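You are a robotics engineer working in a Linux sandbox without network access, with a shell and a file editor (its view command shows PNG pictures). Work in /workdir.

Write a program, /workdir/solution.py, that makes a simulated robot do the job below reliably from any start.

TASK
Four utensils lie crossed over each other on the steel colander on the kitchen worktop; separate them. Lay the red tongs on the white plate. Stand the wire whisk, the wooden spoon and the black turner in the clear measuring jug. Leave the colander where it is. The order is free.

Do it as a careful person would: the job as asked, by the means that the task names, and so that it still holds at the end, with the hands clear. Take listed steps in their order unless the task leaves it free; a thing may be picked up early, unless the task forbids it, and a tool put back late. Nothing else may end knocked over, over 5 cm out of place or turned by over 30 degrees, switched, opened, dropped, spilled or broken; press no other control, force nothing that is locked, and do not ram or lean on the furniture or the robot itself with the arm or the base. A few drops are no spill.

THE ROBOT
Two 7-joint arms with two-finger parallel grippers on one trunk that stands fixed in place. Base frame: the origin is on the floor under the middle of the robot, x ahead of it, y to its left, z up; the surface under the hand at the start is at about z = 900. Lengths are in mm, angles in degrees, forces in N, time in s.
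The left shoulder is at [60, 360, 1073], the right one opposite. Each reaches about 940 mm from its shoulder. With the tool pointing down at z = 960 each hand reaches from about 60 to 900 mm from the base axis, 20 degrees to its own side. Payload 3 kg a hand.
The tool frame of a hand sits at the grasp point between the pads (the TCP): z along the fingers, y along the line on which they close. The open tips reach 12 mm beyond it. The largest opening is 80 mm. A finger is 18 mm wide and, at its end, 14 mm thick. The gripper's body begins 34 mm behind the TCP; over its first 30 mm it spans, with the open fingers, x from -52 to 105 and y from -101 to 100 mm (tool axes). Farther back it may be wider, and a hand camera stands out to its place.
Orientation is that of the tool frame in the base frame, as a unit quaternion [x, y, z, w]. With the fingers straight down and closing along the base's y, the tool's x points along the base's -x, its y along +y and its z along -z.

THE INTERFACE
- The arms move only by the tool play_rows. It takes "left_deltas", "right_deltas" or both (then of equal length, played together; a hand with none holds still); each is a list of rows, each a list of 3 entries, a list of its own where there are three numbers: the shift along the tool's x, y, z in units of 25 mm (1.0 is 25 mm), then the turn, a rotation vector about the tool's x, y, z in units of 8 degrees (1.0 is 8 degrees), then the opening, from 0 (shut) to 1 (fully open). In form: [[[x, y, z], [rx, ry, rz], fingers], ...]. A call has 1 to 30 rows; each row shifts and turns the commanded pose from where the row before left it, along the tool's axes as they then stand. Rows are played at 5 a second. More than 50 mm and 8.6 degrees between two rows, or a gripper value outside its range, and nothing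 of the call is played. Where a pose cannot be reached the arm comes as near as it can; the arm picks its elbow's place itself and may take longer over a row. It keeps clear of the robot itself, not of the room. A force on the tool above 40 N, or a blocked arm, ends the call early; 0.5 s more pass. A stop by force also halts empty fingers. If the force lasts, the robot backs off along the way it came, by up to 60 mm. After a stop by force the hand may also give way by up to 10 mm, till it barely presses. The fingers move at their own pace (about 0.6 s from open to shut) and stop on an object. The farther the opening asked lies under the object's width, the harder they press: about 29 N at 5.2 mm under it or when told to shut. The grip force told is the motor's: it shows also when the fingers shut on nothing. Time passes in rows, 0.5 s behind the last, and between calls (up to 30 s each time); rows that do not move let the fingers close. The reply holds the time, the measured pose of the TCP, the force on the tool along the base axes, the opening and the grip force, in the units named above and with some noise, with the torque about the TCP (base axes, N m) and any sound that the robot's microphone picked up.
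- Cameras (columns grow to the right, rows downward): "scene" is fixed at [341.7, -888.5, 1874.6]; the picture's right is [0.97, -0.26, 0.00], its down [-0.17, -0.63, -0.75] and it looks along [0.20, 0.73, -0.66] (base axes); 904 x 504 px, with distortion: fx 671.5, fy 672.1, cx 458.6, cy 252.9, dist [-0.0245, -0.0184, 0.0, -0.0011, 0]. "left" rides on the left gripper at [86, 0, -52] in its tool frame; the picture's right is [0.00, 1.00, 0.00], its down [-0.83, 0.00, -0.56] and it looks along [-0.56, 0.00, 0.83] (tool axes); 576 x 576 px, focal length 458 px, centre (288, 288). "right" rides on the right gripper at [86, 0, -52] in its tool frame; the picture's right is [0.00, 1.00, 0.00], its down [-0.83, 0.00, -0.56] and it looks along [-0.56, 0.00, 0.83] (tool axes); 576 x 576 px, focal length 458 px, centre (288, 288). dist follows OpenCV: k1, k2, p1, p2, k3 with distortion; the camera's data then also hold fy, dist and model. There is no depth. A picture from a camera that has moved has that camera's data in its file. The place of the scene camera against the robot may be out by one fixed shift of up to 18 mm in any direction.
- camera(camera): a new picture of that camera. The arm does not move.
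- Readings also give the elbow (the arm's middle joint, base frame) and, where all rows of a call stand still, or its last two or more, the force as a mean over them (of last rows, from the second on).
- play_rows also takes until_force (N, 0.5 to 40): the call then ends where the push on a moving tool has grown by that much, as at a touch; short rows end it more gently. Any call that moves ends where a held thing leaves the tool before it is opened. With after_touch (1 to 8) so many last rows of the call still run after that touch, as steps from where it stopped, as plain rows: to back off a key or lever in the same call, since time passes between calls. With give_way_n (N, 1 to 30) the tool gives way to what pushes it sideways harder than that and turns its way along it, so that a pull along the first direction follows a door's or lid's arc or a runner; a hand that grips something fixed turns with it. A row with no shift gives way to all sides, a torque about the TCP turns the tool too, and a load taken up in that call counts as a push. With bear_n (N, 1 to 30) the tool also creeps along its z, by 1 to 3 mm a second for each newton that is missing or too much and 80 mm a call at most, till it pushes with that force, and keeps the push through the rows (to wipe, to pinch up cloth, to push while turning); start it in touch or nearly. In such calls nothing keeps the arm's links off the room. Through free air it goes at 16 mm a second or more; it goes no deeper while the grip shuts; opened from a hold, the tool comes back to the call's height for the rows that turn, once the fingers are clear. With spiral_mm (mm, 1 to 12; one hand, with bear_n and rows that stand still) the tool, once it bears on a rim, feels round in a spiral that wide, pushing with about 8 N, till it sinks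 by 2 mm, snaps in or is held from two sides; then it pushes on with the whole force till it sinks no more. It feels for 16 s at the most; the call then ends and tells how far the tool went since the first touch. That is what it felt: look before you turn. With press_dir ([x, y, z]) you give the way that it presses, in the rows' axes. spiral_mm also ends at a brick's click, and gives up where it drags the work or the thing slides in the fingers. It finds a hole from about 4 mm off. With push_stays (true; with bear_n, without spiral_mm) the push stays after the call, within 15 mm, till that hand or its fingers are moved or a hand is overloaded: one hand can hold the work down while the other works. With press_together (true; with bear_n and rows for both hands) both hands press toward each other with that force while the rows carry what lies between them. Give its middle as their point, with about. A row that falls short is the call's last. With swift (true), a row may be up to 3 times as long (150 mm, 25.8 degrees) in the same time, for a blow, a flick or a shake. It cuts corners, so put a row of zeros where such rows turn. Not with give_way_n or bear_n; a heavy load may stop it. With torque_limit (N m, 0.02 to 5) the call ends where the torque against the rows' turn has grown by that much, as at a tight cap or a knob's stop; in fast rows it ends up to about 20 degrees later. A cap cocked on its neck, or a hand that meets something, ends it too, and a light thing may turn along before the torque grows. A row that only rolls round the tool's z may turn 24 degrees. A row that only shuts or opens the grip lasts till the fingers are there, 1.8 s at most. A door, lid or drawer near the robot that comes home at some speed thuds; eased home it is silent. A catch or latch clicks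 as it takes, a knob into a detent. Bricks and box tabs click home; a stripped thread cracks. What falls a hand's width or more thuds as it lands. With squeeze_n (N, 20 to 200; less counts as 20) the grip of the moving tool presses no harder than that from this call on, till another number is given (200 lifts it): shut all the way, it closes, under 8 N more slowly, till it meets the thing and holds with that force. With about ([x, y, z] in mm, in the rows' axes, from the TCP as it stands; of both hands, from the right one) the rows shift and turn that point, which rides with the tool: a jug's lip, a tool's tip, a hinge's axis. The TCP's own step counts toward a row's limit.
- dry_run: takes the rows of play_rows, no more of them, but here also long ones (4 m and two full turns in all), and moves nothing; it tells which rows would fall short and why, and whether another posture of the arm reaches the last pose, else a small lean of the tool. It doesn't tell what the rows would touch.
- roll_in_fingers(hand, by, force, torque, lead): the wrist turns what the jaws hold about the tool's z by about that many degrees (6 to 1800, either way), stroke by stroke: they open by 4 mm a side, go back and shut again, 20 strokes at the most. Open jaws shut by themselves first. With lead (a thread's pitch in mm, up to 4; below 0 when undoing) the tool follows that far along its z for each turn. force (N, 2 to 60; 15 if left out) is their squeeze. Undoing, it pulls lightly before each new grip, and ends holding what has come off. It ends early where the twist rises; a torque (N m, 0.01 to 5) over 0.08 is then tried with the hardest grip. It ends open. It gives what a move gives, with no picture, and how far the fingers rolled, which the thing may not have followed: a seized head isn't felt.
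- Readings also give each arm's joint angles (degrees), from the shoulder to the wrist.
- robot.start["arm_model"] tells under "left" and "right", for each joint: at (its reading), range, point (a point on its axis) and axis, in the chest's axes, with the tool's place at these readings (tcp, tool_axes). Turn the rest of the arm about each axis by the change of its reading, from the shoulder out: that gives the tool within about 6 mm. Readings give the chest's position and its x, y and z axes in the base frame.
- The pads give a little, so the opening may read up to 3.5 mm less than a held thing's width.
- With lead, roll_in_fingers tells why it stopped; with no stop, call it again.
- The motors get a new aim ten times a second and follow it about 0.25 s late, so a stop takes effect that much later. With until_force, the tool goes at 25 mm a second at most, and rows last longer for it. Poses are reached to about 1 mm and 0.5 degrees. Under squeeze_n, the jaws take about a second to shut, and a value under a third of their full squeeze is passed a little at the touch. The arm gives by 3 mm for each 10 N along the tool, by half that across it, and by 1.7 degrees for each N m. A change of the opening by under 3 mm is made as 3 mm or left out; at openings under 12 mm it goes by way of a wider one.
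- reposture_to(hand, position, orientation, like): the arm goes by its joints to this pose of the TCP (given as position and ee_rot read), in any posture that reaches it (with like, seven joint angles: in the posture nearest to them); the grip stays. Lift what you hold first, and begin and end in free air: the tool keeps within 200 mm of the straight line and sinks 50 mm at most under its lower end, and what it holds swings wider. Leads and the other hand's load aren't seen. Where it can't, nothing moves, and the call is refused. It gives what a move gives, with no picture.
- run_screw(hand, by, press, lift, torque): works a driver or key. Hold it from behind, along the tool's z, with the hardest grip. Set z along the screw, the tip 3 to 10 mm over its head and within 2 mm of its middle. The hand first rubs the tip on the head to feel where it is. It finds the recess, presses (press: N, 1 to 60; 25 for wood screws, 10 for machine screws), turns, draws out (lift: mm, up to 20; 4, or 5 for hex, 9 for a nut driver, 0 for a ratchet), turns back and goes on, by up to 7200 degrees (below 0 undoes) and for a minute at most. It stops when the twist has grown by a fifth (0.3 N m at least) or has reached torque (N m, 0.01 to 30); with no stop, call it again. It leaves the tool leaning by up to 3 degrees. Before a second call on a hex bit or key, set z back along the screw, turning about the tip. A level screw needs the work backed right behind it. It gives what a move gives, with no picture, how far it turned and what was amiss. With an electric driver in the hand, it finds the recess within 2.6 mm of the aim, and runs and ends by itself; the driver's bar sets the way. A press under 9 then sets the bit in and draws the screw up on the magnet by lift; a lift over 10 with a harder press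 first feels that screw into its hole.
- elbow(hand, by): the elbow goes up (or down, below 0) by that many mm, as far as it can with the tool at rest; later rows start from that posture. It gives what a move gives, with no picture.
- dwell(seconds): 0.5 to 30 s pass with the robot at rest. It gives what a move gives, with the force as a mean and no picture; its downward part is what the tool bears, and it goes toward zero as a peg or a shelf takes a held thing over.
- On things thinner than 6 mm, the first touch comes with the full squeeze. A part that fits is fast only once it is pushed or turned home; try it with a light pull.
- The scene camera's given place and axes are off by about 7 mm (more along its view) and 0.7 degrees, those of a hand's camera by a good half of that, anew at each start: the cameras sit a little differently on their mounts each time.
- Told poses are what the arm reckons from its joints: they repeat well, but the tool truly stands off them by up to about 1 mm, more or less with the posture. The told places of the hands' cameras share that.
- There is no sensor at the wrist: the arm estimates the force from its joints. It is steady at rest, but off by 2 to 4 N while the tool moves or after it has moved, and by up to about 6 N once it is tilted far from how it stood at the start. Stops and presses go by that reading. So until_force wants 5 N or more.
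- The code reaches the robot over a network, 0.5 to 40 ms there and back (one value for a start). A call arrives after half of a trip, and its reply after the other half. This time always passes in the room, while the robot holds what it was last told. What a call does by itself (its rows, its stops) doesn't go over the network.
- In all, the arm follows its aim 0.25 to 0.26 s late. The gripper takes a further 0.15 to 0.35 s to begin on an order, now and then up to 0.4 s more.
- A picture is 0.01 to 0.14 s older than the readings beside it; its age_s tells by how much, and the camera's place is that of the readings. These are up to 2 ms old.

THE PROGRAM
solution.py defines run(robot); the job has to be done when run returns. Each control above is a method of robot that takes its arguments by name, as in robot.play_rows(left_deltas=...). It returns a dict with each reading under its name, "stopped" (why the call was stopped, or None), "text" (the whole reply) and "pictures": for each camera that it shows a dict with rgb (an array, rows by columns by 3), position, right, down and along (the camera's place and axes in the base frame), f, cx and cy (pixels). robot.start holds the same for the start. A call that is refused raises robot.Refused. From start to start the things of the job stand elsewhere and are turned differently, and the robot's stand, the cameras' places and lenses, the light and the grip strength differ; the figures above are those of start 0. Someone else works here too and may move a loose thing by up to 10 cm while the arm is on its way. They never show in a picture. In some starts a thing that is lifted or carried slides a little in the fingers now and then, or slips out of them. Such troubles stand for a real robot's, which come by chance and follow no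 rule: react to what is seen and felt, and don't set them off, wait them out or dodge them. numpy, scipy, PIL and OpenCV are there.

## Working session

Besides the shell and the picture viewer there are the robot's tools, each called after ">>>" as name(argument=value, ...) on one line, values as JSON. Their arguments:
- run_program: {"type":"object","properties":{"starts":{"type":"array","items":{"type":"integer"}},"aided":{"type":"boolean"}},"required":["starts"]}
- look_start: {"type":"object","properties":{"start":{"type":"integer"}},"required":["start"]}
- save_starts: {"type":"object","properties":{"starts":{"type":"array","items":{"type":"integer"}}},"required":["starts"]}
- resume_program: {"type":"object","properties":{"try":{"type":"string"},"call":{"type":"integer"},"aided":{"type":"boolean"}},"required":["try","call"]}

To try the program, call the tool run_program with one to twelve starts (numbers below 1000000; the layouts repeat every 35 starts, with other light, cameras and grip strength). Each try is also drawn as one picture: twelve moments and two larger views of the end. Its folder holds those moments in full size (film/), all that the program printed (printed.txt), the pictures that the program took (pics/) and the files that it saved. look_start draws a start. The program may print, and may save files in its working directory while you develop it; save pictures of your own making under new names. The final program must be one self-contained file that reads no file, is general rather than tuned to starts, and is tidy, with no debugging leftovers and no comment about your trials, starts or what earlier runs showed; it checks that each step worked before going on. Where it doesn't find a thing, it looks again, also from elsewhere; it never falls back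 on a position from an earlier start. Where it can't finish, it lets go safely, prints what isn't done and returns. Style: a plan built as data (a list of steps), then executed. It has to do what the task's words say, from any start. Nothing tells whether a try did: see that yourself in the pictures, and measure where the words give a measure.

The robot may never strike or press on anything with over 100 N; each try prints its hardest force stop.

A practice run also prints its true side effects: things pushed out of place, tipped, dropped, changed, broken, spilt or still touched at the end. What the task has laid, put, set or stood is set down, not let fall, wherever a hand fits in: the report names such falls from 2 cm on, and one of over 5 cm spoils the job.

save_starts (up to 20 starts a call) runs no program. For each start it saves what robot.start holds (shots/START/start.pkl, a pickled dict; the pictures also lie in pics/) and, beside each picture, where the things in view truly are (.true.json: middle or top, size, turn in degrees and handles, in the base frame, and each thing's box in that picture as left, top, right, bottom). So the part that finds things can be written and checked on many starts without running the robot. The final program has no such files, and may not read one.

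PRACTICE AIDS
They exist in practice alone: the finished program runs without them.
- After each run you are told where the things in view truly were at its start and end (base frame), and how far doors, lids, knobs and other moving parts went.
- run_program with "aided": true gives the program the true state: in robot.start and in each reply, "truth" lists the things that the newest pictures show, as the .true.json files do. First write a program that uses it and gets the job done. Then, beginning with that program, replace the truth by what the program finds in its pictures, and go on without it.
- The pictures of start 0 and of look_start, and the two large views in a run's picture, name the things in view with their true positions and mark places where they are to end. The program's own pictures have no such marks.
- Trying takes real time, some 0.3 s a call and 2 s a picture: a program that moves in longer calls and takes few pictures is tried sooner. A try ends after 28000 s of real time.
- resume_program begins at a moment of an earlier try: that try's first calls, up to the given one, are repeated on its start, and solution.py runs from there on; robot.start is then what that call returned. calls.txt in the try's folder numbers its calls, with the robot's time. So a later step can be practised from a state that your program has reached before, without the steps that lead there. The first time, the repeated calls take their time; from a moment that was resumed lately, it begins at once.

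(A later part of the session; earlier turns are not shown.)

```bash
cd /workdir && cat src/p0_head.py src/p1_arm.py src/p3_world.py
```

```text
"""Clear four utensils off a colander: the tongs onto the plate, the others into the measuring jug.

Lengths are in mm and angles in degrees.  Poses are 4 x 4 matrices in the robot's base frame.
"""
from collections import Counter, defaultdict
from dataclasses import dataclass, field, replace
from functools import cache

import cv2
import numpy as np
from scipy.optimize import least_squares, minimize
from scipy.spatial.transform import Rotation

HANDS = ("left", "right")
CAMERAS = (*HANDS, "scene")
OTHER = {"left": "right", "right": "left"}
UP = np.array([0.0, 0.0, 1.0])


class Trouble(Exception):
    """A step did not work out; the message says why."""


class Change(Trouble):
    """Things are not as the plan took them to be, but they are in sight: a new plan is all that it takes."""


# ---------------------------------------------------------------------------------- geometry

def dot(a, b):
    return np.einsum("...i,...i->...", a, b)


def unit(v):
    return v / np.sqrt(dot(v, v) + 1e-18)[..., None]


def heading(angle):
    a = np.radians(angle)
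    return np.stack([np.cos(a), np.sin(a), np.zeros_like(a)], -1)


def turn(axes, *angles):
    """Rotation matrices from Euler angles, which may be arrays."""
    angles = np.stack(np.broadcast_arrays(*angles), -1).astype(float)
    flat = Rotation.from_euler(axes, angles.reshape(-1, len(axes)), degrees=True).as_matrix()
    return flat.reshape(angles.shape[:-1] + (3, 3))


def pose(position=(0, 0, 0), rotation=np.eye(3)):
    position = np.asarray(position, float)
    out = np.zeros(np.broadcast_shapes(position.shape[:-1], rotation.shape[:-2]) + (4, 4))
    out[..., :3, :3], out[..., :3, 3], out[..., 3, 3] = rotation, position, 1
    return out


def inverse(poses):
    back = np.swapaxes(poses[..., :3, :3], -1, -2)
    return pose(-(back @ poses[..., :3, 3:])[..., 0], back)


def apply(poses, points):
    """Points (n, 3) carried by poses (..., 4, 4): (..., n, 3)."""
    return points @ np.swapaxes(poses[..., :3, :3], -1, -2) + poses[..., None, :3, 3]


def shifted(poses, offset):
    return pose(poses[..., :3, 3] + offset, poses[..., :3, :3])


def angle_between(a, b):
    return np.degrees(np.arccos(np.clip(dot(unit(a), unit(b)), -1, 1)))


def realigned(old, new):
    """The pose old with the origin and the x axis of new, turned no more than that takes."""
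    return pose(new[:3, 3], Rotation.align_vectors([new[:3, 0]], [old[:3, 0]])[0].as_matrix() @ old[:3, :3])


def on_axis(at, *distances):
    """Points along the x axis of a pose."""
    return at[:3, 3] + np.outer(distances, at[:3, 0])


def grid(*axes):
    """All combinations of the values along the axes, one flat array for each axis."""
    return [a.ravel() for a in np.meshgrid(*axes, indexing="ij")]


def in_batches(function, rows, size):
    """function(rows), worked out for so many rows at a time to spare memory."""
    return np.concatenate([function(rows[first:first + size]) for first in range(0, max(len(rows), 1), size)])


def beads(start, end, radius, count):
    """A row of balls (x, y, z, radius)."""
    return [(*p, radius) for p in np.linspace(start, end, count)]


# ---------------------------------------------------------------------------------- the arms

UPPER_ARM, FOREARM, ELBOW_OFFSET, WRIST_OFFSET, TOOL_LENGTH = 316.0, 384.0, 82.5, 88.0, 207.0
LINKS = [(0, 0, 0), (0, 0, -1), (0, UPPER_ARM, 1), (ELBOW_OFFSET, 0, 1),      # offset, length, sine of the twist
         (-ELBOW_OFFSET, FOREARM, -1), (0, 0, 1), (WRIST_OFFSET, 0, 1)]
FLANGE = pose((0, 0, TOOL_LENGTH), turn("z", 180))
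JOINT_SENSE = {"left": np.array([-1, 1, -1, -1, -1, -1, -1]), "right": np.array([1, 1, 1, -1, 1, -1, 1])}
JOINT_ZERO = np.array([0, 0, 0, 0, 0, 180, 0])

# Balls that cover each link of the right arm, in that link's frame.  The left arm is its mirror image.
LINK_BALLS = [
    beads((0, 0, -290), (0, 0, -120), 75, 3) + [(0, -70, 0, 62)],
    [(0, 0, 0, 66), (0, 0, 70, 62), (0, -110, 0, 62), (0, -180, 0, 62)],
    [(0, 0, -80, 62), (40, 25, -35, 60), (82, 55, 0, 58)],
    [(0, 0, 0, 60), (0, 0, 55, 58), (-45, 45, 25, 60), (-82, 95, 0, 62)],
    [(0, 0, -230, 62), (0, 25, -185, 58), (0, 60, -145, 42), (0, 82, -105, 36), (0, 88, -60, 38),
     (0, 78, 0, 54), (0, 35, 0, 54)],
    [(0, 0, 5, 54), (45, 5, 0, 54), (88, 38, 0, 52), (88, -15, 0, 52)],
    [(0, 0, 80, 50)] + beads((0, -55, 82), (0, 55, 82), 34, 2),
]
# The gripper's body, the block on its back and the camera on its stalk, in the tool frame.
HAND_BALLS = np.array(
    beads((0, -86, -52), (0, 86, -52), 20, 11) + beads((0, -76, -80), (0, 76, -80), 33, 6)
    + beads((-40, 0, -66), (-40, 0, -92), 20, 2) + [(90, 0, -56, 25)] + beads((68, 0, -70), (42, 0, -88), 13, 3))


def finger_balls(opening):
    side = [(x, y, 9, 3) for x in (-6.5, 6.5) for y in (2.5, 11.5)]
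    side += [(x, y, z, r) for x in (-3, 3) for y, z, r in ((7, 4, 8), (8, -6, 9), (12, -18, 11), (15, -29, 12))]
    return np.array([(x, s * (opening / 2 + y), z, r) for s in (-1, 1) for x, y, z, r in side])


class Arm:
    """Kinematics of one arm.  Joint angles are as the robot reads them, and may come in batches."""

    def __init__(self, hand, start):
        model = start["arm_model"][hand]
        self.hand = hand
        self.sense = JOINT_SENSE[hand]
        self.shoulder = np.add(start["chest position"], model["point"][0])
        self.low, self.high = np.array(model["range"], float).T
        side = -1 if hand == "left" else 1
        self.centres = [np.array(link)[:, :3] * ((1, 1, side) if i % 2 else (1, side, 1)) for i, link in enumerate(LINK_BALLS)]

    def frames(self, joints):
        """The frames of the seven links and of the tool."""
        q = np.radians(np.asarray(joints, float) * self.sense + JOINT_ZERO)
        cos, sin = np.cos(q), np.sin(q)
        out = np.empty(q.shape[:-1] + (8, 4, 4))
        last = pose(self.shoulder)
        for i, (offset, length, twist) in enumerate(LINKS):
            step = np.zeros(q.shape[:-1] + (4, 4))
            across, along = (2, 1) if twist else (1, 2)
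            step[..., 0, 0], step[..., 0, 1], step[..., 0, 3], step[..., 3, 3] = cos[..., i], -sin[..., i], offset, 1
            step[..., across, 0], step[..., across, 1] = (twist or 1) * sin[..., i], (twist or 1) * cos[..., i]
            step[..., along, 2], step[..., along, 3] = -twist or 1, (-twist or 1) * length
            last = out[..., i, :, :] = last @ step
        out[..., 7, :, :] = last @ FLANGE
        return out

    def tool(self, joints):
        return self.frames(joints)[..., 7, :, :]

    def balls(self, joints):
        """The centres of the links' balls, and the tool's pose."""
        frames = self.frames(joints)
        parts = [apply(frames[..., i, :, :], centres) for i, centres in enumerate(self.centres)]
        return np.concatenate(parts, -2), frames[..., 7, :, :]

    def slack(self, joints):
        """How far the nearest joint is from its stop."""
        return np.minimum(joints - self.low, self.high - joints).min(-1)

    def postures(self, tools, step=6.0, slack=7.0):
        """Postures that reach the tool poses, swept over the last joint: (index of the pose, joints)."""
        index, last = grid(np.arange(len(tools)), np.arange(self.low[6] + slack, self.high[6] - slack, step))
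        flange = (tools @ inverse(FLANGE))[index]
        q7 = np.radians(last * self.sense[6])[:, None]
        x6, y6 = np.cos(q7) * flange[:, :3, 0] - np.sin(q7) * flange[:, :3, 1], -flange[:, :3, 2]
        reach = flange[:, :3, 3] - WRIST_OFFSET * x6 - self.shoulder
        l1, l2 = np.hypot(UPPER_ARM, ELBOW_OFFSET), np.hypot(FOREARM, ELBOW_OFFSET)
        stretched = np.arctan2(ELBOW_OFFSET, UPPER_ARM) + np.arctan2(ELBOW_OFFSET, FOREARM)
        found = []
        with np.errstate(invalid="ignore"):
            q4 = -stretched - np.arccos((dot(reach, reach) - l1 ** 2 - l2 ** 2) / (2 * l1 * l2))
            s4, c4 = np.sin(q4)[:, None], np.cos(q4)[:, None]
            side = UPPER_ARM * s4 + ELBOW_OFFSET * (c4 - 1)
            ahead = UPPER_ARM * c4 - ELBOW_OFFSET * s4 + FOREARM
            rx, ry = dot(reach, x6), dot(reach, y6)
            for wrist in (1, -1):
                q6 = np.arctan2(rx, ry) + wrist * np.arccos(ahead[:, 0] / np.hypot(rx, ry))
                s6, c6 = np.sin(q6)[:, None], np.cos(q6)[:, None]
                y4, x5 = s6 * x6 + c6 * y6, c6 * x6 - s6 * y6
                x4 = (reach - ahead * y4) / side
                z4 = np.cross(x4, y4)
                q5 = np.arctan2(-dot(x5, z4), dot(x5, x4))
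                x3, z3 = c4 * x4 - s4 * y4, s4 * x4 + c4 * y4
                for k in (1, -1):
                    q = np.stack([np.arctan2(k * z3[:, 1], k * z3[:, 0]), k * np.arccos(z3[:, 2]),
                                  np.arctan2(-k * z4[:, 2], -k * x3[:, 2]), q4, q5, q6, q7[:, 0]], -1)
                    q = ((np.degrees(q) - JOINT_ZERO) * self.sense - self.low) % 360 + self.low
                    good = (self.slack(q) >= slack) & (q[:, 3] > np.degrees(stretched) + slack)
                    found.append((index[good], q[good]))
        return np.concatenate([f[0] for f in found]), np.concatenate([f[1] for f in found])

    def follow(self, joints, tools):
        """The posture that the least joint motion gives for nearby tool poses, and whether it gets there."""
        q = np.array(joints, float)
        for _ in range(10):
            frames = self.frames(q)
            tool = frames[..., 7, :, :]
            twist = np.cross(tool[..., :3, :3], tools[..., :3, :3], axis=-2).sum(-1) / 2
            error = np.concatenate([(tools[..., :3, 3] - tool[..., :3, 3]) / 300, twist], -1)
            if np.abs(error).max(initial=0) < 3e-4:
                break
            axes = frames[..., :7, :3, 2] * self.sense[:, None]
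            lever = (tool[..., None, :3, 3] - frames[..., :7, :3, 3]) / 300
            jac = np.concatenate([np.cross(axes, lever), axes], -1)
            gram = np.swapaxes(jac, -1, -2) @ jac + 1e-3 * np.eye(6)
            change = np.degrees(jac @ np.linalg.solve(gram, error[..., None]))[..., 0]
            change /= np.maximum(np.abs(change).max(-1, keepdims=True) / 12, 1)
            q = np.clip(q + change, self.low + 1, self.high - 1)
        return q, np.abs(error).max(-1) < 4e-3


# ---------------------------------------------------------------------------------- clearances

FAR = 60.0                                      # gaps are not measured beyond this
LINK_RADII = np.array([b[3] for link in LINK_BALLS for b in link], float)
LINK_OF_BALL = np.array([i for i, link in enumerate(LINK_BALLS) for _ in link])
LINK_SPARE = 6.0                                # the links keep this much more room than the hand


def ball_gap(points, balls):
    """Distance of points (..., 3) from a set of balls."""
    def exact(some):
        square = dot(some, some)[:, None] - 2 * some @ own.T + dot(own, own)
        return (np.sqrt(np.maximum(square, 0)) - balls[:, 3]).min(1)

    centre = balls[:, :3].mean(0)
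    flat, own = points.reshape(-1, 3) - centre, balls[:, :3] - centre
    gap = np.linalg.norm(flat, axis=1) - (np.linalg.norm(own, axis=1) + balls[:, 3]).max()
    near = gap < FAR + 70
    gap[near] = in_batches(exact, flat[near], 1000)
    return gap.reshape(points.shape[:-1])


def vessel_gap(points, centre, wall):
    """Distance of points from a thin round vessel whose wall is given as (radius, height) corners."""
    r, z = np.hypot(points[..., 0] - centre[0], points[..., 1] - centre[1]), points[..., 2]
    gap = np.maximum(r - wall[:, 0].max(), z - wall[:, 1].max())
    near = gap < FAR + 70
    spot = np.stack([r[near], z[near]], -1)[:, None] - wall[:-1]
    run = np.diff(wall, axis=0)
    share = np.clip(dot(spot, run) / dot(run, run), 0, 1)
    gap[near] = np.linalg.norm(spot - share[..., None] * run, axis=-1).min(1)
    return gap - 2


def free_sight(kitchen, eyes, sights):
    """At what multiple of each sight (..., 3) from its eye the furniture begins."""
    local = inverse(kitchen)
    eyes, sights = eyes @ local[:3, :3].T + local[:3, 3], sights @ local[:3, :3].T + 1e-9
    sides = (FURNITURE + [[15], [-15]] - eyes[..., None, None, :]) / sights[..., None, None, :]
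    near, far = sides.min(-2).max(-1), sides.max(-2).min(-1)
    return np.where((near > 0) & (near < far), near, 9999).min(-1)


def placed(balls, at):
    return np.column_stack([apply(at, balls[:, :3]), balls[:, 3]])


@dataclass
class Obstacles:
    """What a moving arm and its load must keep clear of."""
    kitchen: np.ndarray
    vessels: list = field(default_factory=list)      # (centre, wall)
    clusters: list = field(default_factory=list)     # arrays of balls
    boxes: tuple = tuple(FURNITURE)

    def gap(self, points, radii):
        """The least gap of each set of balls (..., n, 3)."""
        local = ((points - self.kitchen[:3, 3]) @ self.kitchen[:3, :3]).astype(np.float32)
        x, y, z = (np.ascontiguousarray(local[..., i]) for i in range(3))
        gap = np.full(points.shape[:-1], np.inf, np.float32)
        for low, high in np.array(self.boxes, np.float32):
            out = [np.maximum(np.maximum(a - v, v - b), 0) for v, a, b in zip((x, y, z), low, high)]
            np.minimum(gap, out[0] ** 2 + out[1] ** 2 + out[2] ** 2, out=gap)
        gap = np.sqrt(gap)
        for centre, wall in self.vessels:
            gap = np.minimum(gap, vessel_gap(points, centre, wall))
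        for balls in self.clusters:
            gap = np.minimum(gap, ball_gap(points, balls))
        return np.minimum((gap - radii).min(-1), FAR)

    def gap_at(self, poses, balls):
        gap = in_batches(lambda some: self.gap(apply(some, balls[:, :3]), balls[:, 3]), poses.reshape(-1, 4, 4), 400)
        return gap.reshape(poses.shape[:-2])


def surroundings(layout, without=(), extra=()):
    """The obstacles of a layout, leaving out the things named."""
    obstacles = Obstacles(layout.kitchen, [], [TRUNK, *extra])
    for name, (wall, handles) in VESSELS.items():
        at = layout.things.get(name)
        if at is None:
            obstacles.boxes += (UNSEEN_THINGS,)
            continue
        if name not in without:
            obstacles.vessels.append((at[:2, 3], wall))
        if handles is not None:
            obstacles.clusters.append(placed(handles, at))
    if "colander" in layout.things and not without and layout.things.keys().isdisjoint(UTENSILS):
        obstacles.clusters.append(placed(UNSEEN_PILE, layout.things["colander"]))
    obstacles.clusters += [placed(UTENSILS[name].balls, at) for name, at in layout.things.items()
                           if name in UTENSILS and name not in without]
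    return obstacles


def hand_balls(opening):
    return np.concatenate([HAND_BALLS, finger_balls(opening)])


def link_gap(arm, joints, obstacles, carried):
    """The least gap of the links from the obstacles and from the carried balls (tool frame)."""
    def least(some):
        links, tools = arm.balls(some)
        moving, far_back = LINK_OF_BALL >= 2, LINK_OF_BALL <= 4
        seen_from_tool = (links[:, far_back] - tools[:, None, :3, 3]) @ tools[:, :3, :3]
        return np.minimum(obstacles.gap(links[:, moving], LINK_RADII[moving] + LINK_SPARE),
                          (ball_gap(seen_from_tool, carried) - LINK_RADII[far_back]).min(-1))
    return in_batches(least, np.reshape(joints, (-1, 7)), 1000).reshape(np.shape(joints)[:-1])


def full_gap(arm, joints, obstacles, carried):
    return np.minimum(link_gap(arm, joints, obstacles, carried), obstacles.gap_at(arm.tool(joints), carried))


# ---------------------------------------------------------------------------------- paths

JOINT_WEIGHT = np.array([1.0, 1.0, 0.8, 0.8, 0.5, 0.5, 0.35])
PATH_MARGIN = 22.0
SWAY, DROOP = 0.2, 0.25     # by how much a held utensil may swing and sink, for each mm from the fingers


def joint_distance(a, b):
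    return np.linalg.norm((a - b) * JOINT_WEIGHT, axis=-1)


def joint_line(a, b):
    return np.linspace(a, b, int(joint_distance(a, b) / 0.7) + 2)


def find_path(arm, start, goal, free, rng, rounds):
    """Corners of a joint path on which free(joints) holds: two trees grown together, then cut short."""
    def reach(a, b):
        line = joint_line(a, b)[1:]
        good = free(line)
        return (b, True) if good.all() else (line[max(good.argmin() - 2, 0)] if good[:3].all() else None, False)

    def grow(tree, target, longest):
        near = int(joint_distance(np.array([node for node, _ in tree]), target).argmin())
        share = min(1.0, longest / max(joint_distance(tree[near][0], target), 1e-6))
        node, whole = reach(tree[near][0], tree[near][0] + share * (target - tree[near][0]))
        if node is not None:
            tree.append((node, near))
        return node, whole and share == 1

    def branch(tree):
        nodes, i = [], len(tree) - 1
        while i >= 0:
            nodes.append(tree[i][0])
            i = tree[i][1]
        return nodes

    if reach(start, goal)[1]:
        return [start, goal]
    trees = [(start, -1)], [(goal, -1)]
    for k in range(rounds):
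        spread = rng.uniform(4, 15 + 50 * k / rounds) / JOINT_WEIGHT
        targets = np.clip(start + rng.random((40, 1)) * (goal - start) + rng.normal(size=(40, 7)) * spread,
                          arm.low + 6, arm.high - 6)
        node, _ = grow(trees[k % 2], targets[free(targets).argmax()], 30)
        if node is not None and grow(trees[1 - k % 2], node, np.inf)[1]:
            break
    else:
        return None
    path = branch(trees[0])[::-1] + branch(trees[1])[1:]
    for _ in range(60):
        if len(path) < 3:
            break
        i, j = np.sort(rng.choice(len(path) - 1, 2, replace=False))
        a, b = (path[n] + rng.random() * (path[n + 1] - path[n]) for n in (i, j))
        if reach(a, b)[1]:
            path[i + 1:j + 1] = [a, b]
    corners = [path[0]]
    while len(path) > 1:
        path = path[next((j for j in range(len(path) - 1, 1, -1) if reach(path[0], path[j])[1]), 1):]
        corners.append(path[0])
    return corners


def load_room(tools, obstacles, name, in_hand):
    """The gap that a held utensil keeps even if it turns in the fingers, and how well it is over the worktop."""
    balls = placed(UTENSILS[name].balls, in_hand)
    points = apply(tools, balls[:, :3])
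    points[..., 2] -= DROOP * np.linalg.norm((points - tools[:, None, :3, 3])[..., :2], axis=-1)
    swayed = balls[:, 3] + SWAY * np.maximum(np.linalg.norm(balls[:, :3], axis=1) - 110, 0)
    weight = apply(inverse(obstacles.kitchen) @ tools, on_axis(in_hand, UTENSILS[name].balance))[:, 0]
    return [obstacles.gap(points, swayed) + PATH_MARGIN / 2, (weight[:, 0] - WORKTOP[0]) / 2]


def safe_path(arm, start, goal, obstacles, carried, rng, held=None):
    """A joint path that keeps clear wherever its ends allow.  held: the name and in-hand pose of a utensil."""
    def room(joints):
        more = load_room(arm.tool(joints), obstacles, *held) if held else []
        return np.column_stack([full_gap(arm, joints, obstacles, carried), *more])

    ends = np.array([start, goal])
    at_ends = room(ends) - 1.5
    for growth, rounds in (((2, 2, 2), 150), ((2, 0.3, 0.7), 200), ((0.7, 0, 0), 300), ((0, -9, 0), 500)):
        def free(joints):
            wanted = at_ends + joint_distance(joints[:, None], ends)[..., None] * growth[:at_ends.shape[1]]
            return (room(joints) > np.minimum(wanted.min(1), PATH_MARGIN)).all(1)
        path = find_path(arm, start, goal, free, rng, rounds)
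        if path:
            return path
    return None
```

```bash
cd /workdir && cat src/p2_things.py src/p4_plan.py | head -c 29000
```

```text
# ---------------------------------------------------------------------------------- the things

TOP = 900.0                                     # height of the worktop
WORKTOP = (-588.0, -603.0)                      # its front edge (x) and its edge at the hob (y)
# Kitchen frame: origin under the corner of the back wall and the side panel, x into the wall, y into the panel.
FURNITURE = np.array([
    [(-610, -3000, 0), (500, 0, TOP)], [(-650, -3000, 0), (500, 0, 885)],         # worktop and hob, knobs below
    [(-4, -3000, 0), (500, 1500, 3000)], [(-3000, -3000, 0), (500, -1500, 3000)],  # walls
    [(-604, -2, 0), (500, 1500, 3000)], [(-658, 18, 0), (500, 1500, 3000)],       # side panel, fridge
    [(-700, 52, 0), (-600, 98, 1300)],                                            # fridge handles
    [(-334, -3000, 1387), (500, 0, 3000)], [(-380, -3000, 1425), (500, 0, 3000)],  # cupboard and hood, microwave
    [(-450, -3000, 1650), (500, -560, 3000)], [(-3000, -3000, 0), (500, 1500, 760)]], float)
UNSEEN_THINGS = np.array([(-640, -1100, 0), (0, 0, 1100)], float)                 # shunned till they are found
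TRUNK = np.array(beads((-20, 0, 1100), (-20, 0, 1600), 110, 6))                   # the robot's own, in the base frame

RIM_RADIUS, RIM_HEIGHT = 118.0, 1025.0          # the colander; its ears lie along its own x
COLANDER_WALL = np.array([(0, 922), (48, 922), (82, 946), (103, 980), (111, 1022), (RIM_RADIUS - 2, 1023)], float)
COLANDER_EARS = np.array([b for s in (-1, 1) for b in beads((145 * s, -26, 1021), (145 * s, 26, 1021), 5, 7)
                          + beads((120 * s, -30, 1021), (140 * s, -30, 1021), 5, 3)
                          + beads((120 * s, 30, 1021), (140 * s, 30, 1021), 5, 3)])
COLANDER_BULK = np.array([(*60 * heading(way)[:2], 975, 44) for way in np.arange(0.0, 360, 45)])
UNSEEN_PILE = np.array([(*r * heading(way)[:2], 1050, 45) for r in (50, 115, 180) for way in np.arange(0.0, 360, 20)])
JUG_FOOT, JUG_MOUTH, JUG_FLOOR, JUG_RIM = 49.5, 59.5, 905.0, 1045.0       # its handle lies along its own x
JUG_WALL = np.array([(0, JUG_FLOOR - 2), (JUG_FOOT - 1, JUG_FLOOR - 2), (JUG_MOUTH - 1, JUG_RIM - 2)])
JUG_HANDLE = np.array(beads((68, 0, 1032), (94, 0, 1028), 11, 3) + beads((96, 0, 1010), (96, 0, 935), 11, 5)
                      + [(-64, 0, 1038, 8)])
PLATE_RADIUS, PLATE_RIM = 115.0, 924.0
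PLATE_WALL = np.array([(0, 906), (70, 906), (PLATE_RADIUS - 2, PLATE_RIM - 2)])
VESSELS = {"colander": (COLANDER_WALL, COLANDER_EARS), "jug": (JUG_WALL, JUG_HANDLE), "plate": (PLATE_WALL, None)}


@dataclass
class Utensil:
    """In a utensil's frame x runs from the handle's end to the head, and z is up when it lies flat."""
    length: float
    balance: float          # where its weight acts
    slope: float            # by how much the head stands up on a flat top
    is_round: bool          # whether the fingers may come from any side
    balls: np.ndarray
    grips: list             # places for the fingers: (x, z, width)
    faces: tuple = (0,)     # the turns about x in which it can lie, as far as they differ


def tongs_balls(spread):
    arms = [b for s in (-1, 1) for z in (-5, 5) for b in beads((40, 6 * s, z), (226, s * (4 + 0.77 * spread), z), 6, 14)]
    heads = [b for s in (-1, 1) for z in (-7, 7)
             for b in beads((238, s * (4 + 0.82 * spread), z), (278, s * (4 + spread), z), 8, 4)]
    return np.array([(8, 0, 0, 9), (25, 0, -7, 10), (25, 0, 7, 10)] + arms + heads)


UTENSILS = {
    "tongs": Utensil(287, 130, 0, False, tongs_balls(28), [(x, 0, 10 + 0.21 * x) for x in range(55, 216, 10)]),
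    "whisk": Utensil(
        293, 130, 4.7, True,
        np.array([(4, 0, 0, 5)] + beads((17, 0, 0), (112, 0, 0), 10.5, 9)
                 + [(x, 0, 0, r) for x, r in ((126, 9), (140, 11), (155, 14), (172, 18), (190, 22), (212, 26), (235, 29),
                                              (252, 29), (272, 21))]),
        [(x, 0, 20) for x in range(28, 109, 10)]
        + [(x, 0, w) for x, w in ((140, 20), (152, 24), (164, 30), (175, 37), (190, 44), (202, 48), (215, 52), (230, 56),
                                  (240, 58), (250, 58))]),
    "spoon": Utensil(
        299, 165, 0.5, True,
        np.array(beads((6, 0, 0), (214, 0, 0), 6.5, 22)
                 + [(x, y * w, 2, 8) for x, w in ((228, 8), (243, 14), (258, 16), (274, 14), (289, 5)) for y in (-1, 0, 1)]),
        [(x, 0, 12) for x in range(21, 205, 10)] + [(258, 1, 48)]),
    "turner": Utensil(
        327, 150, 1.0, False,
        np.array([b for y in (-4, 4) for b in beads((9, y, 0), (117, y, 2), 7.5, 10)]
                 + beads((128, 0, 4), (190, 0, 6), 5, 8) + beads((199, 0, 5), (226, 0, -2), 5, 4)
                 + [(x, y * w, -5, 6) for x, w in ((238, 20), (252, 32), (270, 32), (288, 32), (305, 32), (321, 30))
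                    for y in (-1, -0.5, 0, 0.5, 1)]),
        [(x, 1, 21) for x in range(22, 115, 10)] + [(x, 5, 9.5) for x in range(141, 202, 10)], (0, 180)),
}


@dataclass
class Layout:
    """Where things are known to be."""
    kitchen: np.ndarray = None
    things: dict = field(default_factory=dict)

# ---------------------------------------------------------------------------------- choosing grasps and places

APPROACH = 50.0             # straight run of the hand along its fingers, to and from a utensil
FINGER_PLAY = 24.0          # how much wider than the utensil the fingers open
LINK_MARGIN = 4.0
STANDING_GRIP = 185.0       # held at least this far from its handle's end, a utensil reaches the jug's floor
REGRASP_COST = 5.0
BEARING = 7.0               # raised by this much, a utensil bears the one that lies across it
DOWNWARD = np.diag([-1.0, 1.0, -1.0])


@dataclass
class Grasp:
    in_hand: np.ndarray     # the utensil's pose in the tool frame
    width: float
    cost: float = 0.0
    kind: tuple = ()        # grasps of one kind allow much the same places

    @property
    def opening(self):
        return min(4 * np.ceil((self.width + FINGER_PLAY) / 4), 80.0)

    @property
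    def along(self):
        return inverse(self.in_hand)[0, 3]


@dataclass
class Visit:
    """A straight way in, a grasp or release at tool, and a straight way out."""
    hand: str
    grasp: Grasp
    at: np.ndarray          # the utensil's pose
    rise: np.ndarray        # the shift from there to where it is clear of things
    entry: np.ndarray       # joints at which the way in begins
    tool: np.ndarray
    leave: np.ndarray       # tool pose at which the way out ends
    exit: np.ndarray        # joints there
    cost: float


@dataclass
class Places:
    """Poses at which a utensil may be let go, their costs, and the shifts from which it is lowered onto them."""
    where: str
    centre: np.ndarray      # where that vessel stood when they were chosen
    poses: np.ndarray
    cost: np.ndarray
    rises: np.ndarray


@dataclass
class Route:
    pick: Visit
    place: Visit
    places: Places
    cost: float


def held_balls(name, in_hand):
    return placed(tongs_balls(8) if name == "tongs" else UTENSILS[name].balls, in_hand)


def backed(tools, distance):
    return shifted(tools, -distance * tools[..., :3, 2])


def shortfall(gap, enough):
    """0 for a gap that is enough, rising to 1 for none."""
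    return np.clip(1 - gap / enough, 0, None) ** 2


def cheapest(group, cost):
    """The index of the cheapest entry in each group."""
    order = np.lexsort((cost, group))
    return order[np.unique(group[order], return_index=True)[1]]


@cache
def grasps_of(name):
    """Every way to close the fingers across the utensil without the hand's body meeting it."""
    utensil, found = UTENSILS[name], []
    for x, z, width in utensil.grips:
        flat = not utensil.is_round or (name == "spoon" and width > 20)
        rolls = np.arange(-50, 51, 10) if flat else np.arange(-80, 81, 10)
        face, pitch, roll, flip, shallow = grid(utensil.faces, np.arange(-60, 61, 10), rolls, (0, 180),
                                                (0, 3, 5, 6.5, 8) if width < 35 else (0, 2.5))
        rotation = turn("XY", face + roll, pitch) @ DOWNWARD @ turn("z", flip)
        in_hand = inverse(pose([x, 0, z] - shallow[:, None] * rotation[:, :, 2], rotation))
        body = (ball_gap(apply(in_hand, utensil.balls[:, :3]), HAND_BALLS) - utensil.balls[:, 3]).min(-1)
        cost = (((x - utensil.balance) / 90) ** 2 + (pitch / 65) ** 2 + (shallow / 5) ** 2 + (roll / (25 if flat else 60)) ** 2
                + shortfall(body, 10) + 2 * (flat and utensil.is_round))
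        found += [Grasp(in_hand[i], width, cost[i], (x // 25, face[i], pitch[i], flip[i], roll[i] // 20 * flat))
                  for i in np.flatnonzero(body > 1)]
    return found


def work_postures(arm, tools, entries, leaves, obstacles, carried):
    """Postures in which the arm can run entry - tool - leave: (index, entry joints, exit joints, cost)."""
    index, joints = arm.postures(tools, step=4.0, slack=6.0)
    gap = link_gap(arm, joints, obstacles, carried)
    slack, ends = arm.slack(joints), np.stack([joints, joints])
    for side, targets in enumerate((entries, leaves)):
        for share in (0.5, 1.0):
            good = gap > LINK_MARGIN
            index, joints, gap, slack, ends = index[good], joints[good], gap[good], slack[good], ends[:, good]
            target = shifted(tools[index], share * (targets[index, :3, 3] - tools[index, :3, 3]))
            q, there = arm.follow(ends[side], target)
            smooth = there & (np.abs(q - ends[side]).max(1) < 32) & (q[:, 3] > 32) & (arm.slack(q) > 4)
            gap = np.where(smooth, np.minimum(gap, link_gap(arm, q, obstacles, carried)), 0)
            slack, ends[side] = np.minimum(slack, arm.slack(q)), q
    cost = 2 * shortfall(gap, 36) + 1.5 * shortfall(slack, 30) + 1.5 * shortfall(joints[:, 3] - 27, 30)
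    cost += 0.7 * shortfall(np.abs(joints[:, 5]), 20) + shortfall(100 - np.abs(joints[:, 0]), 40)
    good = gap > LINK_MARGIN
    return index[good], ends[0, good], ends[1, good], cost[good]


def grasping_gap(tools, grasps, squeezes, obstacles):
    """The hand's least gap as it comes in and shuts.  The fingertips may all but touch the worktop."""
    obstacles = replace(obstacles, kitchen=shifted(obstacles.kitchen, -5 * UP))
    gap = np.where(apply(tools, finger_balls(40)[:, :3])[..., 2].min(1) < TOP + 2.5, 0.0, FAR)
    sizes = np.array([(grasp.opening, 10 if squeezes else grasp.width - 4) for grasp in grasps]).reshape(-1, 2)
    for opening, shut in np.unique(sizes, axis=0):
        fingers = np.concatenate([finger_balls(width) for width in np.arange(shut, opening, 16)])
        stages = [(hand_balls(opening), distance) for distance in (0, 12, 25, APPROACH)] + [(fingers, 0)]
        for balls, distance in stages:
            some = np.flatnonzero((sizes == (opening, shut)).all(1) & (gap > 0))
            gap[some] = np.minimum(gap[some], obstacles.gap_at(backed(tools[some], distance), balls) - distance / 10)
    return gap


def pick_options(arm, name, at, obstacles, enough=40, least=0.0, shunned=()):
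    """Visits that take the utensil, at least so far from its end; the best of each kind, cheapest first.

    shunned: distances from its end at which a grasp has failed.
    """
    grasps = [g for g in grasps_of(name) if g.kind[0] * 25 + 25 > least and g.along >= least - 6]
    tools = at @ inverse(np.array([g.in_hand for g in grasps]))
    wrist = backed(tools, TOOL_LENGTH)[:, :3, 3]
    chosen = np.flatnonzero((tools[:, 2, 2] < -0.1) & (np.linalg.norm(wrist - arm.shoulder, axis=1) < 810)
                            & (obstacles.gap(backed(tools, TOOL_LENGTH + 38)[:, None, :3, 3], 52) > LINK_MARGIN))
    gap = grasping_gap(tools[chosen], [grasps[i] for i in chosen], name == "tongs", obstacles)
    chosen, gap = chosen[gap > 2], gap[gap > 2]
    cost = np.array([grasps[i].cost + 2 * sum(abs(grasps[i].along - x) < 25 for x in shunned) for i in chosen])
    cost = cost + 5 * shortfall(gap, 10)
    inward = unit((arm.shoulder - at[:3, 3]) * [1, 1, 0])
    best, waiting = {}, list(np.argsort(cost))
    while waiting and len(best) < enough:
        batch, waiting = np.array(waiting[:120]), waiting[120:]
        some = tools[chosen[batch]]
        leaves = shifted(some, 42 * UP + 10 * inward)
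        index, entry, out, strain = work_postures(arm, some, backed(some, APPROACH), leaves, obstacles, HAND_BALLS)
        for i in cheapest(index, strain):
            grasp, total = grasps[chosen[batch[index[i]]]], cost[batch[index[i]]] + strain[i]
            if grasp.kind not in best or total < best[grasp.kind].cost:
                best[grasp.kind] = Visit(arm.hand, grasp, at, 100 * UP, entry[i], some[index[i]], leaves[index[i]], out[i], total)
        waiting = [i for i in waiting if grasps[chosen[i]].kind not in best or cost[i] + 0.3 < best[grasps[chosen[i]].kind].cost]
    return sorted(best.values(), key=lambda v: v.cost)


def headroom(arm, joints, obstacles, carried):
    """The tool pose to which the hand can rise in a straight line, drawing in toward the shoulder if it must."""
    tool = arm.tool(joints)
    inward = unit((arm.shoulder - tool[:3, 3]) * [1, 1, 0])
    ways, joints = UP + np.outer((0, 0.3, 0.6, 1.0), inward), np.tile(joints, (4, 1))
    going = np.ones(4, bool)
    least = min(full_gap(arm, joints[:1], obstacles, carried)[0] - 2, 12)
    best = tool
    for height in range(10, 81, 10):
        targets = shifted(np.tile(tool, (4, 1, 1)), height * ways)
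        joints, there = arm.follow(joints, targets)
        going &= there & (joints[:, 3] > 32) & (arm.slack(joints) > 4) & (full_gap(arm, joints, obstacles, carried) > least)
        if going.any():
            best = targets[going.argmax()]
    return best


def resting(name, poses, height):
    """The poses, raised or lowered till the utensil's lowest point is at that height."""
    balls = UTENSILS[name].balls
    lowest = poses[..., 2, 3] + (poses[..., 2, :3] @ balls[:, :3].T - balls[:, 3]).min(-1)
    return shifted(poses, (height - lowest)[..., None] * UP)


@cache
def leaning_poses(name):
    """Poses in a jug at the origin: the handle's end on the floor, the shaft just short of the rim."""
    balls = UTENSILS[name].balls
    spin, lane, lean, foot = grid(np.arange(0, 360, 30), np.arange(-33, 34, 11), np.arange(12, 37), np.arange(-42, 13, 2))
    keep = (np.hypot(foot + np.tan(np.radians(lean)) * (JUG_RIM - JUG_FLOOR), lane) - JUG_MOUTH + 18) ** 2 < 18 ** 2
    spin, lane, lean, foot = (a[keep & (np.hypot(foot, lane) < JUG_FOOT - 5)] for a in (spin, lane, lean, foot))
    poses = resting(name, pose(np.stack([foot, lane, 0 * foot], -1), turn("YX", lean - 90, spin)), JUG_FLOOR + 2)
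    gaps = vessel_gap(apply(poses, balls[:, :3]), (0, 0), JUG_WALL[1:]) - balls[:, 3]
    good = np.flatnonzero(gaps.min(1) > 2.5)
    rim_gap = gaps[:, balls[:, 0] > 100].min(1)
    cost = ((35 - lean) / 14) ** 2 + (rim_gap / 12) ** 2 + 0.5 * shortfall(gaps.min(1), 7)
    best = good[cheapest((spin * 1000 + lane * 10 + (foot > -15))[good], cost[good])]
    return poses[best], cost[best]


def settled(name, jug, ways):
    """How a utensil comes to rest in the jug when it leans these ways."""
    return resting(name, pose(jug[:3, 3] - 40 * heading(ways), turn("ZY", ways, 34 - 90)), JUG_FLOOR)


def lean_way(jug, poses):
    """The bearing at which leaning utensils cross the jug's rim."""
    at_rim = poses[..., :3, 3] + poses[..., :3, 0] * ((JUG_RIM - poses[..., 2, 3]) / poses[..., 2, 0])[..., None]
    return np.degrees(np.arctan2(at_rim[..., 1] - jug[1, 3], at_rim[..., 0] - jug[0, 3]))


def clear_places(where, name, poses, ways, layout, room):
    """Keep the places onto which the utensil can be lowered without meeting other things, by the best of the ways.

    ways: for each way down, its rises and its costs.
    """
    obstacles, costs = surroundings(layout, (name, where)), []
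    for rises, cost in ways:
        gap = np.full(len(poses), FAR)
        for share in np.linspace(0, 1, 9):
            some = gap > room / 16
            gap[some] = np.minimum(gap[some], obstacles.gap_at(shifted(poses, share * rises)[some], UTENSILS[name].balls))
        costs.append(np.where(gap > room / 16, cost + 3 * shortfall(gap, room), np.inf))
    cost, rises = np.min(costs, 0), np.choose(np.argmin(costs, 0)[:, None], [rises for rises, _ in ways])
    good = np.isfinite(cost)
    return Places(where, layout.things[where][:3, 3], poses[good], cost[good], rises[good])


def jug_places(name, layout, hindrance):
    """hindrance(ways): what leaning those ways costs the work still to come."""
    jug, (poses, cost) = layout.things["jug"], leaning_poses(name)
    bearings = pose(jug[:3, 3], turn("z", np.arange(0, 360, 15)))
    poses, cost = (bearings[:, None] @ poses).reshape(-1, 4, 4), np.tile(cost, len(bearings))
    cost = cost + hindrance(lean_way(jug, poses))
    foot, lean = (poses[:, :3, 3] - jug[:3, 3]) * [1, 1, 0], unit(poses[:, :3, 0] * [1, 1, 0])
    inward = np.maximum(-dot(foot, lean), 0)[:, None] * lean        # brings the foot through the mouth well clear of the rim
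    ways = [((JUG_RIM - JUG_FLOOR + 20) * UP + share * inward,
             cost + 2 * shortfall(JUG_MOUTH - 10 - np.linalg.norm(foot + 0.85 * share * inward, axis=1), 30))
            for share in (0.25, 0.75)]
    return clear_places("jug", name, poses, ways, layout, 14)


def plate_places(layout):
    """The tongs lying across the plate, their middle over its middle."""
    way, along, across, roll = grid(np.arange(0, 360, 10), (-18, 0, 18), (-18, 0, 18), (-30, -15, 0, 15, 30))
    poses = (pose(layout.things["plate"][:3, 3] + (PLATE_RIM + 16) * UP, turn("z", way))
             @ pose(np.stack([along - UTENSILS["tongs"].length / 2, across, 0 * way], -1), turn("x", roll)))
    cost = (along ** 2 + across ** 2) / 600 + (roll / 20) ** 2
    return clear_places("plate", "tongs", poses, [(70 * UP, cost)], layout, 20)


def spare_places(name, layout, arms):
    """Free spots to lay a utensil down for a new grasp, best with its head toward a shoulder at a handy distance."""
    utensil = UTENSILS[name]
    spins = np.arange(-90, 91, 30) if name == "whisk" else np.arange(-40, 41, 20)
    x, y, way, face, spin, drop = grid(np.arange(-500, -99, 50), np.arange(-1000, -99, 50), np.arange(0, 360, 20),
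                                       utensil.faces, spins, (4, 11))
    local = pose(np.stack([x, y, 0 * x], -1), turn("ZYX", way, -utensil.slope, face + spin)) @ pose((-utensil.length / 2, 0, 0))
    ends = apply(local, np.array([(0, 0, 0), (utensil.length, 0, 0)]))
    on_hob = (ends[..., 1] < WORKTOP[1] - 30).all(1) & (ends[..., 1] > -1070).all(1)
    good = (ends[..., 0] > WORKTOP[0] + 50).all(1) & (on_hob | (ends[..., 1] > WORKTOP[1] + 30).all(1))
    poses = resting(name, layout.kitchen @ local[good], TOP + drop[good])
    neck = apply(poses, np.array([(200.0, 0, 0)]))[:, 0]
    reach = [(neck - arm.shoulder) * [1, 1, 0] for arm in arms]
    cost = np.min([((np.linalg.norm(r, axis=1) - 620) / 130) ** 2 + (angle_between(-r, poses[:, :3, 0]) / 50) ** 2
                   for r in reach], 0) + (0.5 * on_hob + (spin / 35) ** 2 * (name != "whisk") + drop / 20)[good]
    obstacles = surroundings(layout, (name,))
    for height in (110, 240):       # room for the hand and the wrist that will take it again
        cost += 6 * shortfall(obstacles.gap((neck + height * (UP + poses[:, :3, 0] / 2))[:, None], 45), 60)
    poses, cost = poses[cost < 8], cost[cost < 8]
    over_plate = np.array([(*layout.things["plate"][:2, 3], TOP + 55, PLATE_RADIUS - 10)])
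    good = surroundings(layout, (name,), [over_plate]).gap_at(shifted(poses, 45 * UP), utensil.balls) > 30
    return Places("spare spot", None, poses[good], cost[good], np.tile(70 * UP, (good.sum(), 1)))


def crossing(name, top, layout):
    """The point at which the utensil top lies on this one."""
    points = placed(UTENSILS[top].balls, layout.things[top])[:, :3]
    return points[ball_gap(points, placed(UTENSILS[name].balls, layout.things[name])).argmin()]


def remoteness(points, arms):
    """How far the points are from the nearer shoulder."""
    return np.min([np.linalg.norm(points - arm.shoulder, axis=-1) for arm in arms.values()], 0)


def rim_places(name, top, layout, arms):
    """Poses to which a utensil can be slid so that it brings the top nearer, and still bridges the colander under it."""
    utensil, centre, load = UTENSILS[name], layout.things["colander"][:3, 3], crossing(name, top, layout)
    shifts = np.column_stack(grid(np.arange(-70, 71, 5), np.arange(-70, 71, 5), [0]))
    points = [*on_axis(layout.things[name], 16, utensil.length - 16, utensil.balance - 25, utensil.balance + 25), load]
    outside = np.linalg.norm((points + shifts[:, None] - centre)[..., :2], axis=-1) > RIM_RADIUS
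    gain = remoteness(load, arms) - remoteness(load + shifts, arms)
    good = (outside == (True, True, False, False, False)).all(1) & (gain > 12)
    obstacles = surroundings(layout, (name, top, "colander"))
    for share in (0.5, 1.0):
        good &= obstacles.gap_at(shifted(layout.things[name], share * shifts + BEARING * UP), utensil.balls) > 0
    cost = np.linalg.norm(shifts, axis=1) / 15 + (gain[good].max(initial=0) - gain) / 4
    return Places("colander", centre, shifted(layout.things[name], shifts[good]), cost[good], -shifts[good])


def place_options(arm, name, grasp, places, obstacles, start, most=40):
    """Visits that set the held utensil down, cheapest first, counting the way from the joints start."""
    tools = places.poses @ inverse(grasp.in_hand)
    outward = unit((tools[:, :3, 3] - arm.shoulder) * [1, 1, 0])
    wrist = backed(tools, TOOL_LENGTH)[:, :3, 3]
    swing = np.arccos(np.clip(((arm.tool(start)[:3, :3] * tools[:, :3, :3]).sum((1, 2)) - 1) / 2, -1, 1))
    chosen = np.flatnonzero((tools[:, 2, 2] < 0.2) & (dot(tools[:, :3, 2], outward) > -0.6)
                            & (np.linalg.norm(wrist - arm.shoulder, axis=1) < 810))
    chosen = chosen[obstacles.gap(wrist[chosen, None], 55) > LINK_MARGIN]
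    chosen = chosen[np.argsort((places.cost + 0.4 * swing)[chosen])[:900]]
    balls, gap = hand_balls(grasp.opening), np.full(len(chosen), FAR)
    spare = 0 if places.where == "spare spot" else 3
    for back, up in ((0, 0), (0.5, 0), (1, 0), (0, 0.2), (0, 0.4), (0, 0.7), (0, 1)):
        moved = shifted(backed(tools[chosen], back * APPROACH), up * places.rises[chosen])
        gap = np.minimum(gap, obstacles.gap_at(moved, balls) - 4 * (back + up > 0))
        chosen, gap = chosen[gap > spare], gap[gap > spare]
    cost = places.cost[chosen] + (2.5 * shortfall(gap, 22) if spare else shortfall(gap, 6))
    order = np.argsort(cost + 0.4 * swing[chosen])
    load, visits = np.concatenate([HAND_BALLS, held_balls(name, grasp.in_hand)]), []
    for first in range(0, len(order), most):
        batch = order[first:first + most]
        if visits and cost[batch].min() + 1.5 > min(v.cost for v in visits):
            break
        some, poses, rises = (each[chosen[batch]] for each in (tools, places.poses, places.rises))
        leaves = backed(some, APPROACH)
        index, entry, out, strain = work_postures(arm, some, shifted(some, rises), leaves, obstacles, load)
        total = cost[batch][index] + strain + joint_distance(entry, start) / 80
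        visits += [Visit(arm.hand, grasp, poses[k], rises[k], entry[i], some[k], leaves[k], out[i], total[i])
                   for i in cheapest(index, total) for k in [index[i]]]
    return sorted(visits, key=lambda v: v.cost)


def hindrance_for(name, layout, arms, later):
    """The cost of standing this utensil a given way, for taking the later ones afterwards."""
    ways = np.arange(0, 360, 15.0)
    standing = apply(settled(name, layout.things["jug"], ways), UTENSILS[name].balls[:, :3])
    radii = UTENSILS[name].balls[:, 3]
    cost = np.zeros(len(ways))
    for other in later:
        obstacles, options = surroundings(layout, (name, other)), []
        for arm in arms.values():
            for least, extra in ((STANDING_GRIP, 0), (0, REGRASP_COST / 2)):
                for visit in pick_options(arm, other, layout.things[other], obstacles, 15, least):
                    links, tools = arm.balls(np.array([visit.entry, visit.exit]))
                    body = [np.column_stack([part, LINK_RADII + LINK_SPARE]) for part in links]
                    body += [placed(hand_balls(50), tool) for tool in (*tools, visit.tool)]
                    gap = (ball_gap(standing, np.concatenate(body)) - radii).min(1)
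                    options.append(visit.cost + extra + 8 * shortfall(np.maximum(gap, -10), 45))
        if options:
            best = np.min(options, 0)
            cost += best - best.min()
    outward = layout.things["jug"][:3, 3] * [1, 1, 0] - (arms["left"].shoulder + arms["right"].shoulder) * [0.5, 0.5, 0]
    toward_robot = np.maximum(angle_between(heading(ways), outward) - 60, 0)
    cost += any(other != "tongs" for other in later) * (toward_robot / 60) ** 2
    return lambda way: np.interp(way, ways, cost, period=360)


def pairings(arms, name, picks, places, obstacles, budget=14):
    """Routes from the most promising picks to the places, cheapest first."""
    found = []
    for count, pick in enumerate(sorted(picks, key=lambda v: v.cost)):
        if count >= (budget if found else 4 * budget) or (found and pick.cost + 1 > min(r.cost for r in found)):
            break
        found += [Route(pick, place, places, pick.cost + place.cost)
                  for place in place_options(arms[pick.hand], name, pick.grasp, places, obstacles, pick.exit)[:2]]
    return sorted(found, key=lambda route: route.cost)


def goal_places(name, layout, arms, later):
    if name == "tongs":
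        return plate_places(layout)
    return jug_places(name, layout, hindrance_for(name, layout, arms, later))


def transfers(arms, name, layout, goal, may_regrasp, shunned):
    """Routes that take the utensil to its goal, or else to a spare spot, cheapest first."""
    obstacles, at = surroundings(layout, (name,)), layout.things[name]
    least = STANDING_GRIP if goal.where == "jug" else 0.0
    picks = [v for arm in arms.values() for v in pick_options(arm, name, at, obstacles, 40, least, shunned)]
    found = pairings(arms, name, picks, goal, obstacles)
    if not found or (may_regrasp and found[0].cost > goal.cost.min() + REGRASP_COST + 2):
        spots = spare_places(name, layout, arms.values())
        picks = [v for arm in arms.values() for v in pick_options(arm, name, at, obstacles, 15, 0, shunned)]
        found += [replace(route, cost=route.cost + REGRASP_COST + goal.cost.min(initial=0))
                  for route in pairings(arms, name, picks, spots, obstacles, 6)]
    return sorted(found, key=lambda route: route.cost)


def slides(arms, name, top, layout):
    """Routes that slide a utensil over the colander's rim with the top on it, cheapest first."""
    picks = [v for arm in arms.values() for v in pick_options(arm, name, layout.things[name], surroundings(layout, (name,)))]
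    return pairings(arms, name, picks, rim_places(name, top, layout, arms), surroundings(layout, (name, top)))


# ---------------------------------------------------------------------------------- choosing where to look from

def hidden(eyes, points, balls, kitchen):
    """Which points (n, 3) the balls and the furniture hide from each eye (m, 3): (m, n)."""
    sight = points - eyes[:, None]
    to_ball = balls[:, :3] - eyes[:, None]
    length = np.linalg.norm(sight, axis=-1)[..., None]
    along = sight @ np.swapaxes(to_ball, 1, 2) / length
    behind = (dot(to_ball, to_ball)[:, None] - along ** 2 < balls[:, 3] ** 2) & (along > 0) & (along < length - 8)
    return behind.any(-1) | (free_sight(kitchen, eyes[:, None], sight) < 1)


def look_postures(arm, mount, points, blockers, liking, obstacles, start):
    """Postures in which the hand's camera shows the points, best first.  liking(sights) is the cost of a direction."""
    middle = (points.min(0) + points.max(0)) / 2
    way, height, distance = grid(np.arange(0, 360, 15), np.arange(20, 81, 12), np.arange(280, 701, 60))
    facing = turn("ZY", way, 90 + height)
    eyes = middle - distance[:, None] * facing[:, :, 2]
    unseen = in_batches(lambda some: hidden(some, points, blockers, obstacles.kitchen), eyes, 100)
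    cost = distance / 130 + liking(facing[:, :, 2]) + 10 * unseen.mean(1)
    near = (np.linalg.norm(eyes - arm.shoulder, axis=1) < 850) & (obstacles.gap(eyes[:, None], 25) > 40)
    index, roll = grid(np.flatnonzero(near), np.arange(0, 360, 20))
    cameras = pose(eyes[index], facing[index] @ turn("z", roll) @ turn("x", -4))
    seen = apply(inverse(cameras), points)
    right, down = np.abs(seen[..., 0] / seen[..., 2]), seen[..., 1] / seen[..., 2]
    cut_off = (np.maximum(right, np.abs(down)) > 0.58) | ((right > 0.35) & (down > 0.27))      # or behind a finger
    cost, tools = cost[index] + 14 * cut_off.mean(1), cameras @ inverse(mount)
    order, found = np.argsort(cost), []
    for first in ra
```

```bash
cd /workdir && cat src/p2_things.py src/p4_plan.py | tail -c +29001; cat src/p5_rig.py
```

```text
nge(0, len(order), 300):
        batch = order[first:first + 300]
        if found and cost[batch[0]] + 0.6 > min(found)[0]:
            break
        batch = batch[obstacles.gap_at(tools[batch], HAND_BALLS) > 35]
        index, joints = arm.postures(tools[batch], step=15.0, slack=10.0)
        gap = full_gap(arm, joints, obstacles, hand_balls(80))
        total = cost[batch][index] + joint_distance(joints, start) / 90 + 4 * shortfall(gap, FAR) + 99 * (gap < 25)
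        found += [(total[i], tuple(joints[i])) for i in cheapest(index, total) if gap[i] >= 25]
    return [np.array(joints) for _, joints in sorted(found)]

# ---------------------------------------------------------------------------------- driving the robot

class Rig:
    """The robot: its latest readings, and moves that report what went wrong."""

    def __init__(self, robot):
        self.robot, self.now = robot, robot.start
        self.arms = {hand: Arm(hand, robot.start) for hand in HANDS}
        self.asked = {hand: 80.0 for hand in HANDS}         # the opening that each hand is told to keep
        self.mounts = {}                                    # the pose of each camera on what carries it
        for name in CAMERAS:
            picture = robot.start["pictures"][name]
            axes = np.column_stack([picture["right"], picture["down"], picture["along"]])
            self.mounts[name] = inverse(self.carrier(name)) @ pose(picture["position"], axes)

    def joints(self, hand):
        return np.array(self.now[hand + "_joint angles"], float)

    def tool(self, hand):
        return pose(self.now[hand + "_position"], Rotation.from_quat(self.now[hand + "_ee_rot"]).as_matrix())

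    def carrier(self, camera):
        return self.tool(camera) if camera in HANDS else pose()

    def camera(self, name):
        return self.carrier(name) @ self.mounts[name]

    def width(self, hand):
        return self.now[hand + "_grip_width"]

    def body(self, hand, joints=None, opening=80.0, spare=25.0):
        """Balls round a whole arm, with some room to spare."""
        links, tool = self.arms[hand].balls(self.joints(hand) if joints is None else joints)
        return np.concatenate([np.column_stack([links, LINK_RADII]), placed(hand_balls(opening), tool)]) + [0, 0, 0, spare]

    def play(self, hand, rows, **options):
        for first in range(0, len(rows), 30):
            self.now = self.robot.play_rows(**{hand + "_deltas": rows[first:first + 30]}, **options)
            if self.now["stopped"]:
                break
        return self.now["stopped"]

    def glide(self, hand, target, speed=70.0, **options):
        """Move the tool in a straight line; gives the reason if it was stopped on the way."""
        start = self.tool(hand)
        shift = target[:3, 3] - start[:3, 3]
        twist = Rotation.from_matrix(start[:3, :3].T @ target[:3, :3]).as_rotvec()
        count = int(max(np.linalg.norm(shift) * 5 / speed, np.degrees(np.linalg.norm(twist)) / 5)) + 1
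        rows = [[(Rotation.from_rotvec(-twist * i / count).apply(shift @ start[:3, :3]) / count / 25).tolist(),
                 (np.degrees(twist) / count / 8).tolist(), self.asked[hand] / 80] for i in range(count)]
        return self.play(hand, rows, **options)

    def fingers(self, hand, *openings):
        self.asked[hand] = openings[-1]
        self.play(hand, [[[0, 0, 0], [0, 0, 0], w / 80] for w in (*openings, openings[-1])])

    def swing(self, hand, corners, stride):
        """Follow a joint path; gives the reason if it was stopped on the way."""
        for a, b in zip(corners, corners[1:]):
            for joints in np.linspace(a, b, int(joint_distance(a, b) / stride) + 2)[1:]:
                tool = self.arms[hand].tool(joints)
                self.now = self.robot.reposture_to(
                    hand=hand, position=tool[:3, 3].tolist(), like=joints.tolist(),
                    orientation=Rotation.from_matrix(tool[:3, :3]).as_quat().tolist())
                if self.now["stopped"]:
                    return self.now["stopped"]
        return None
```

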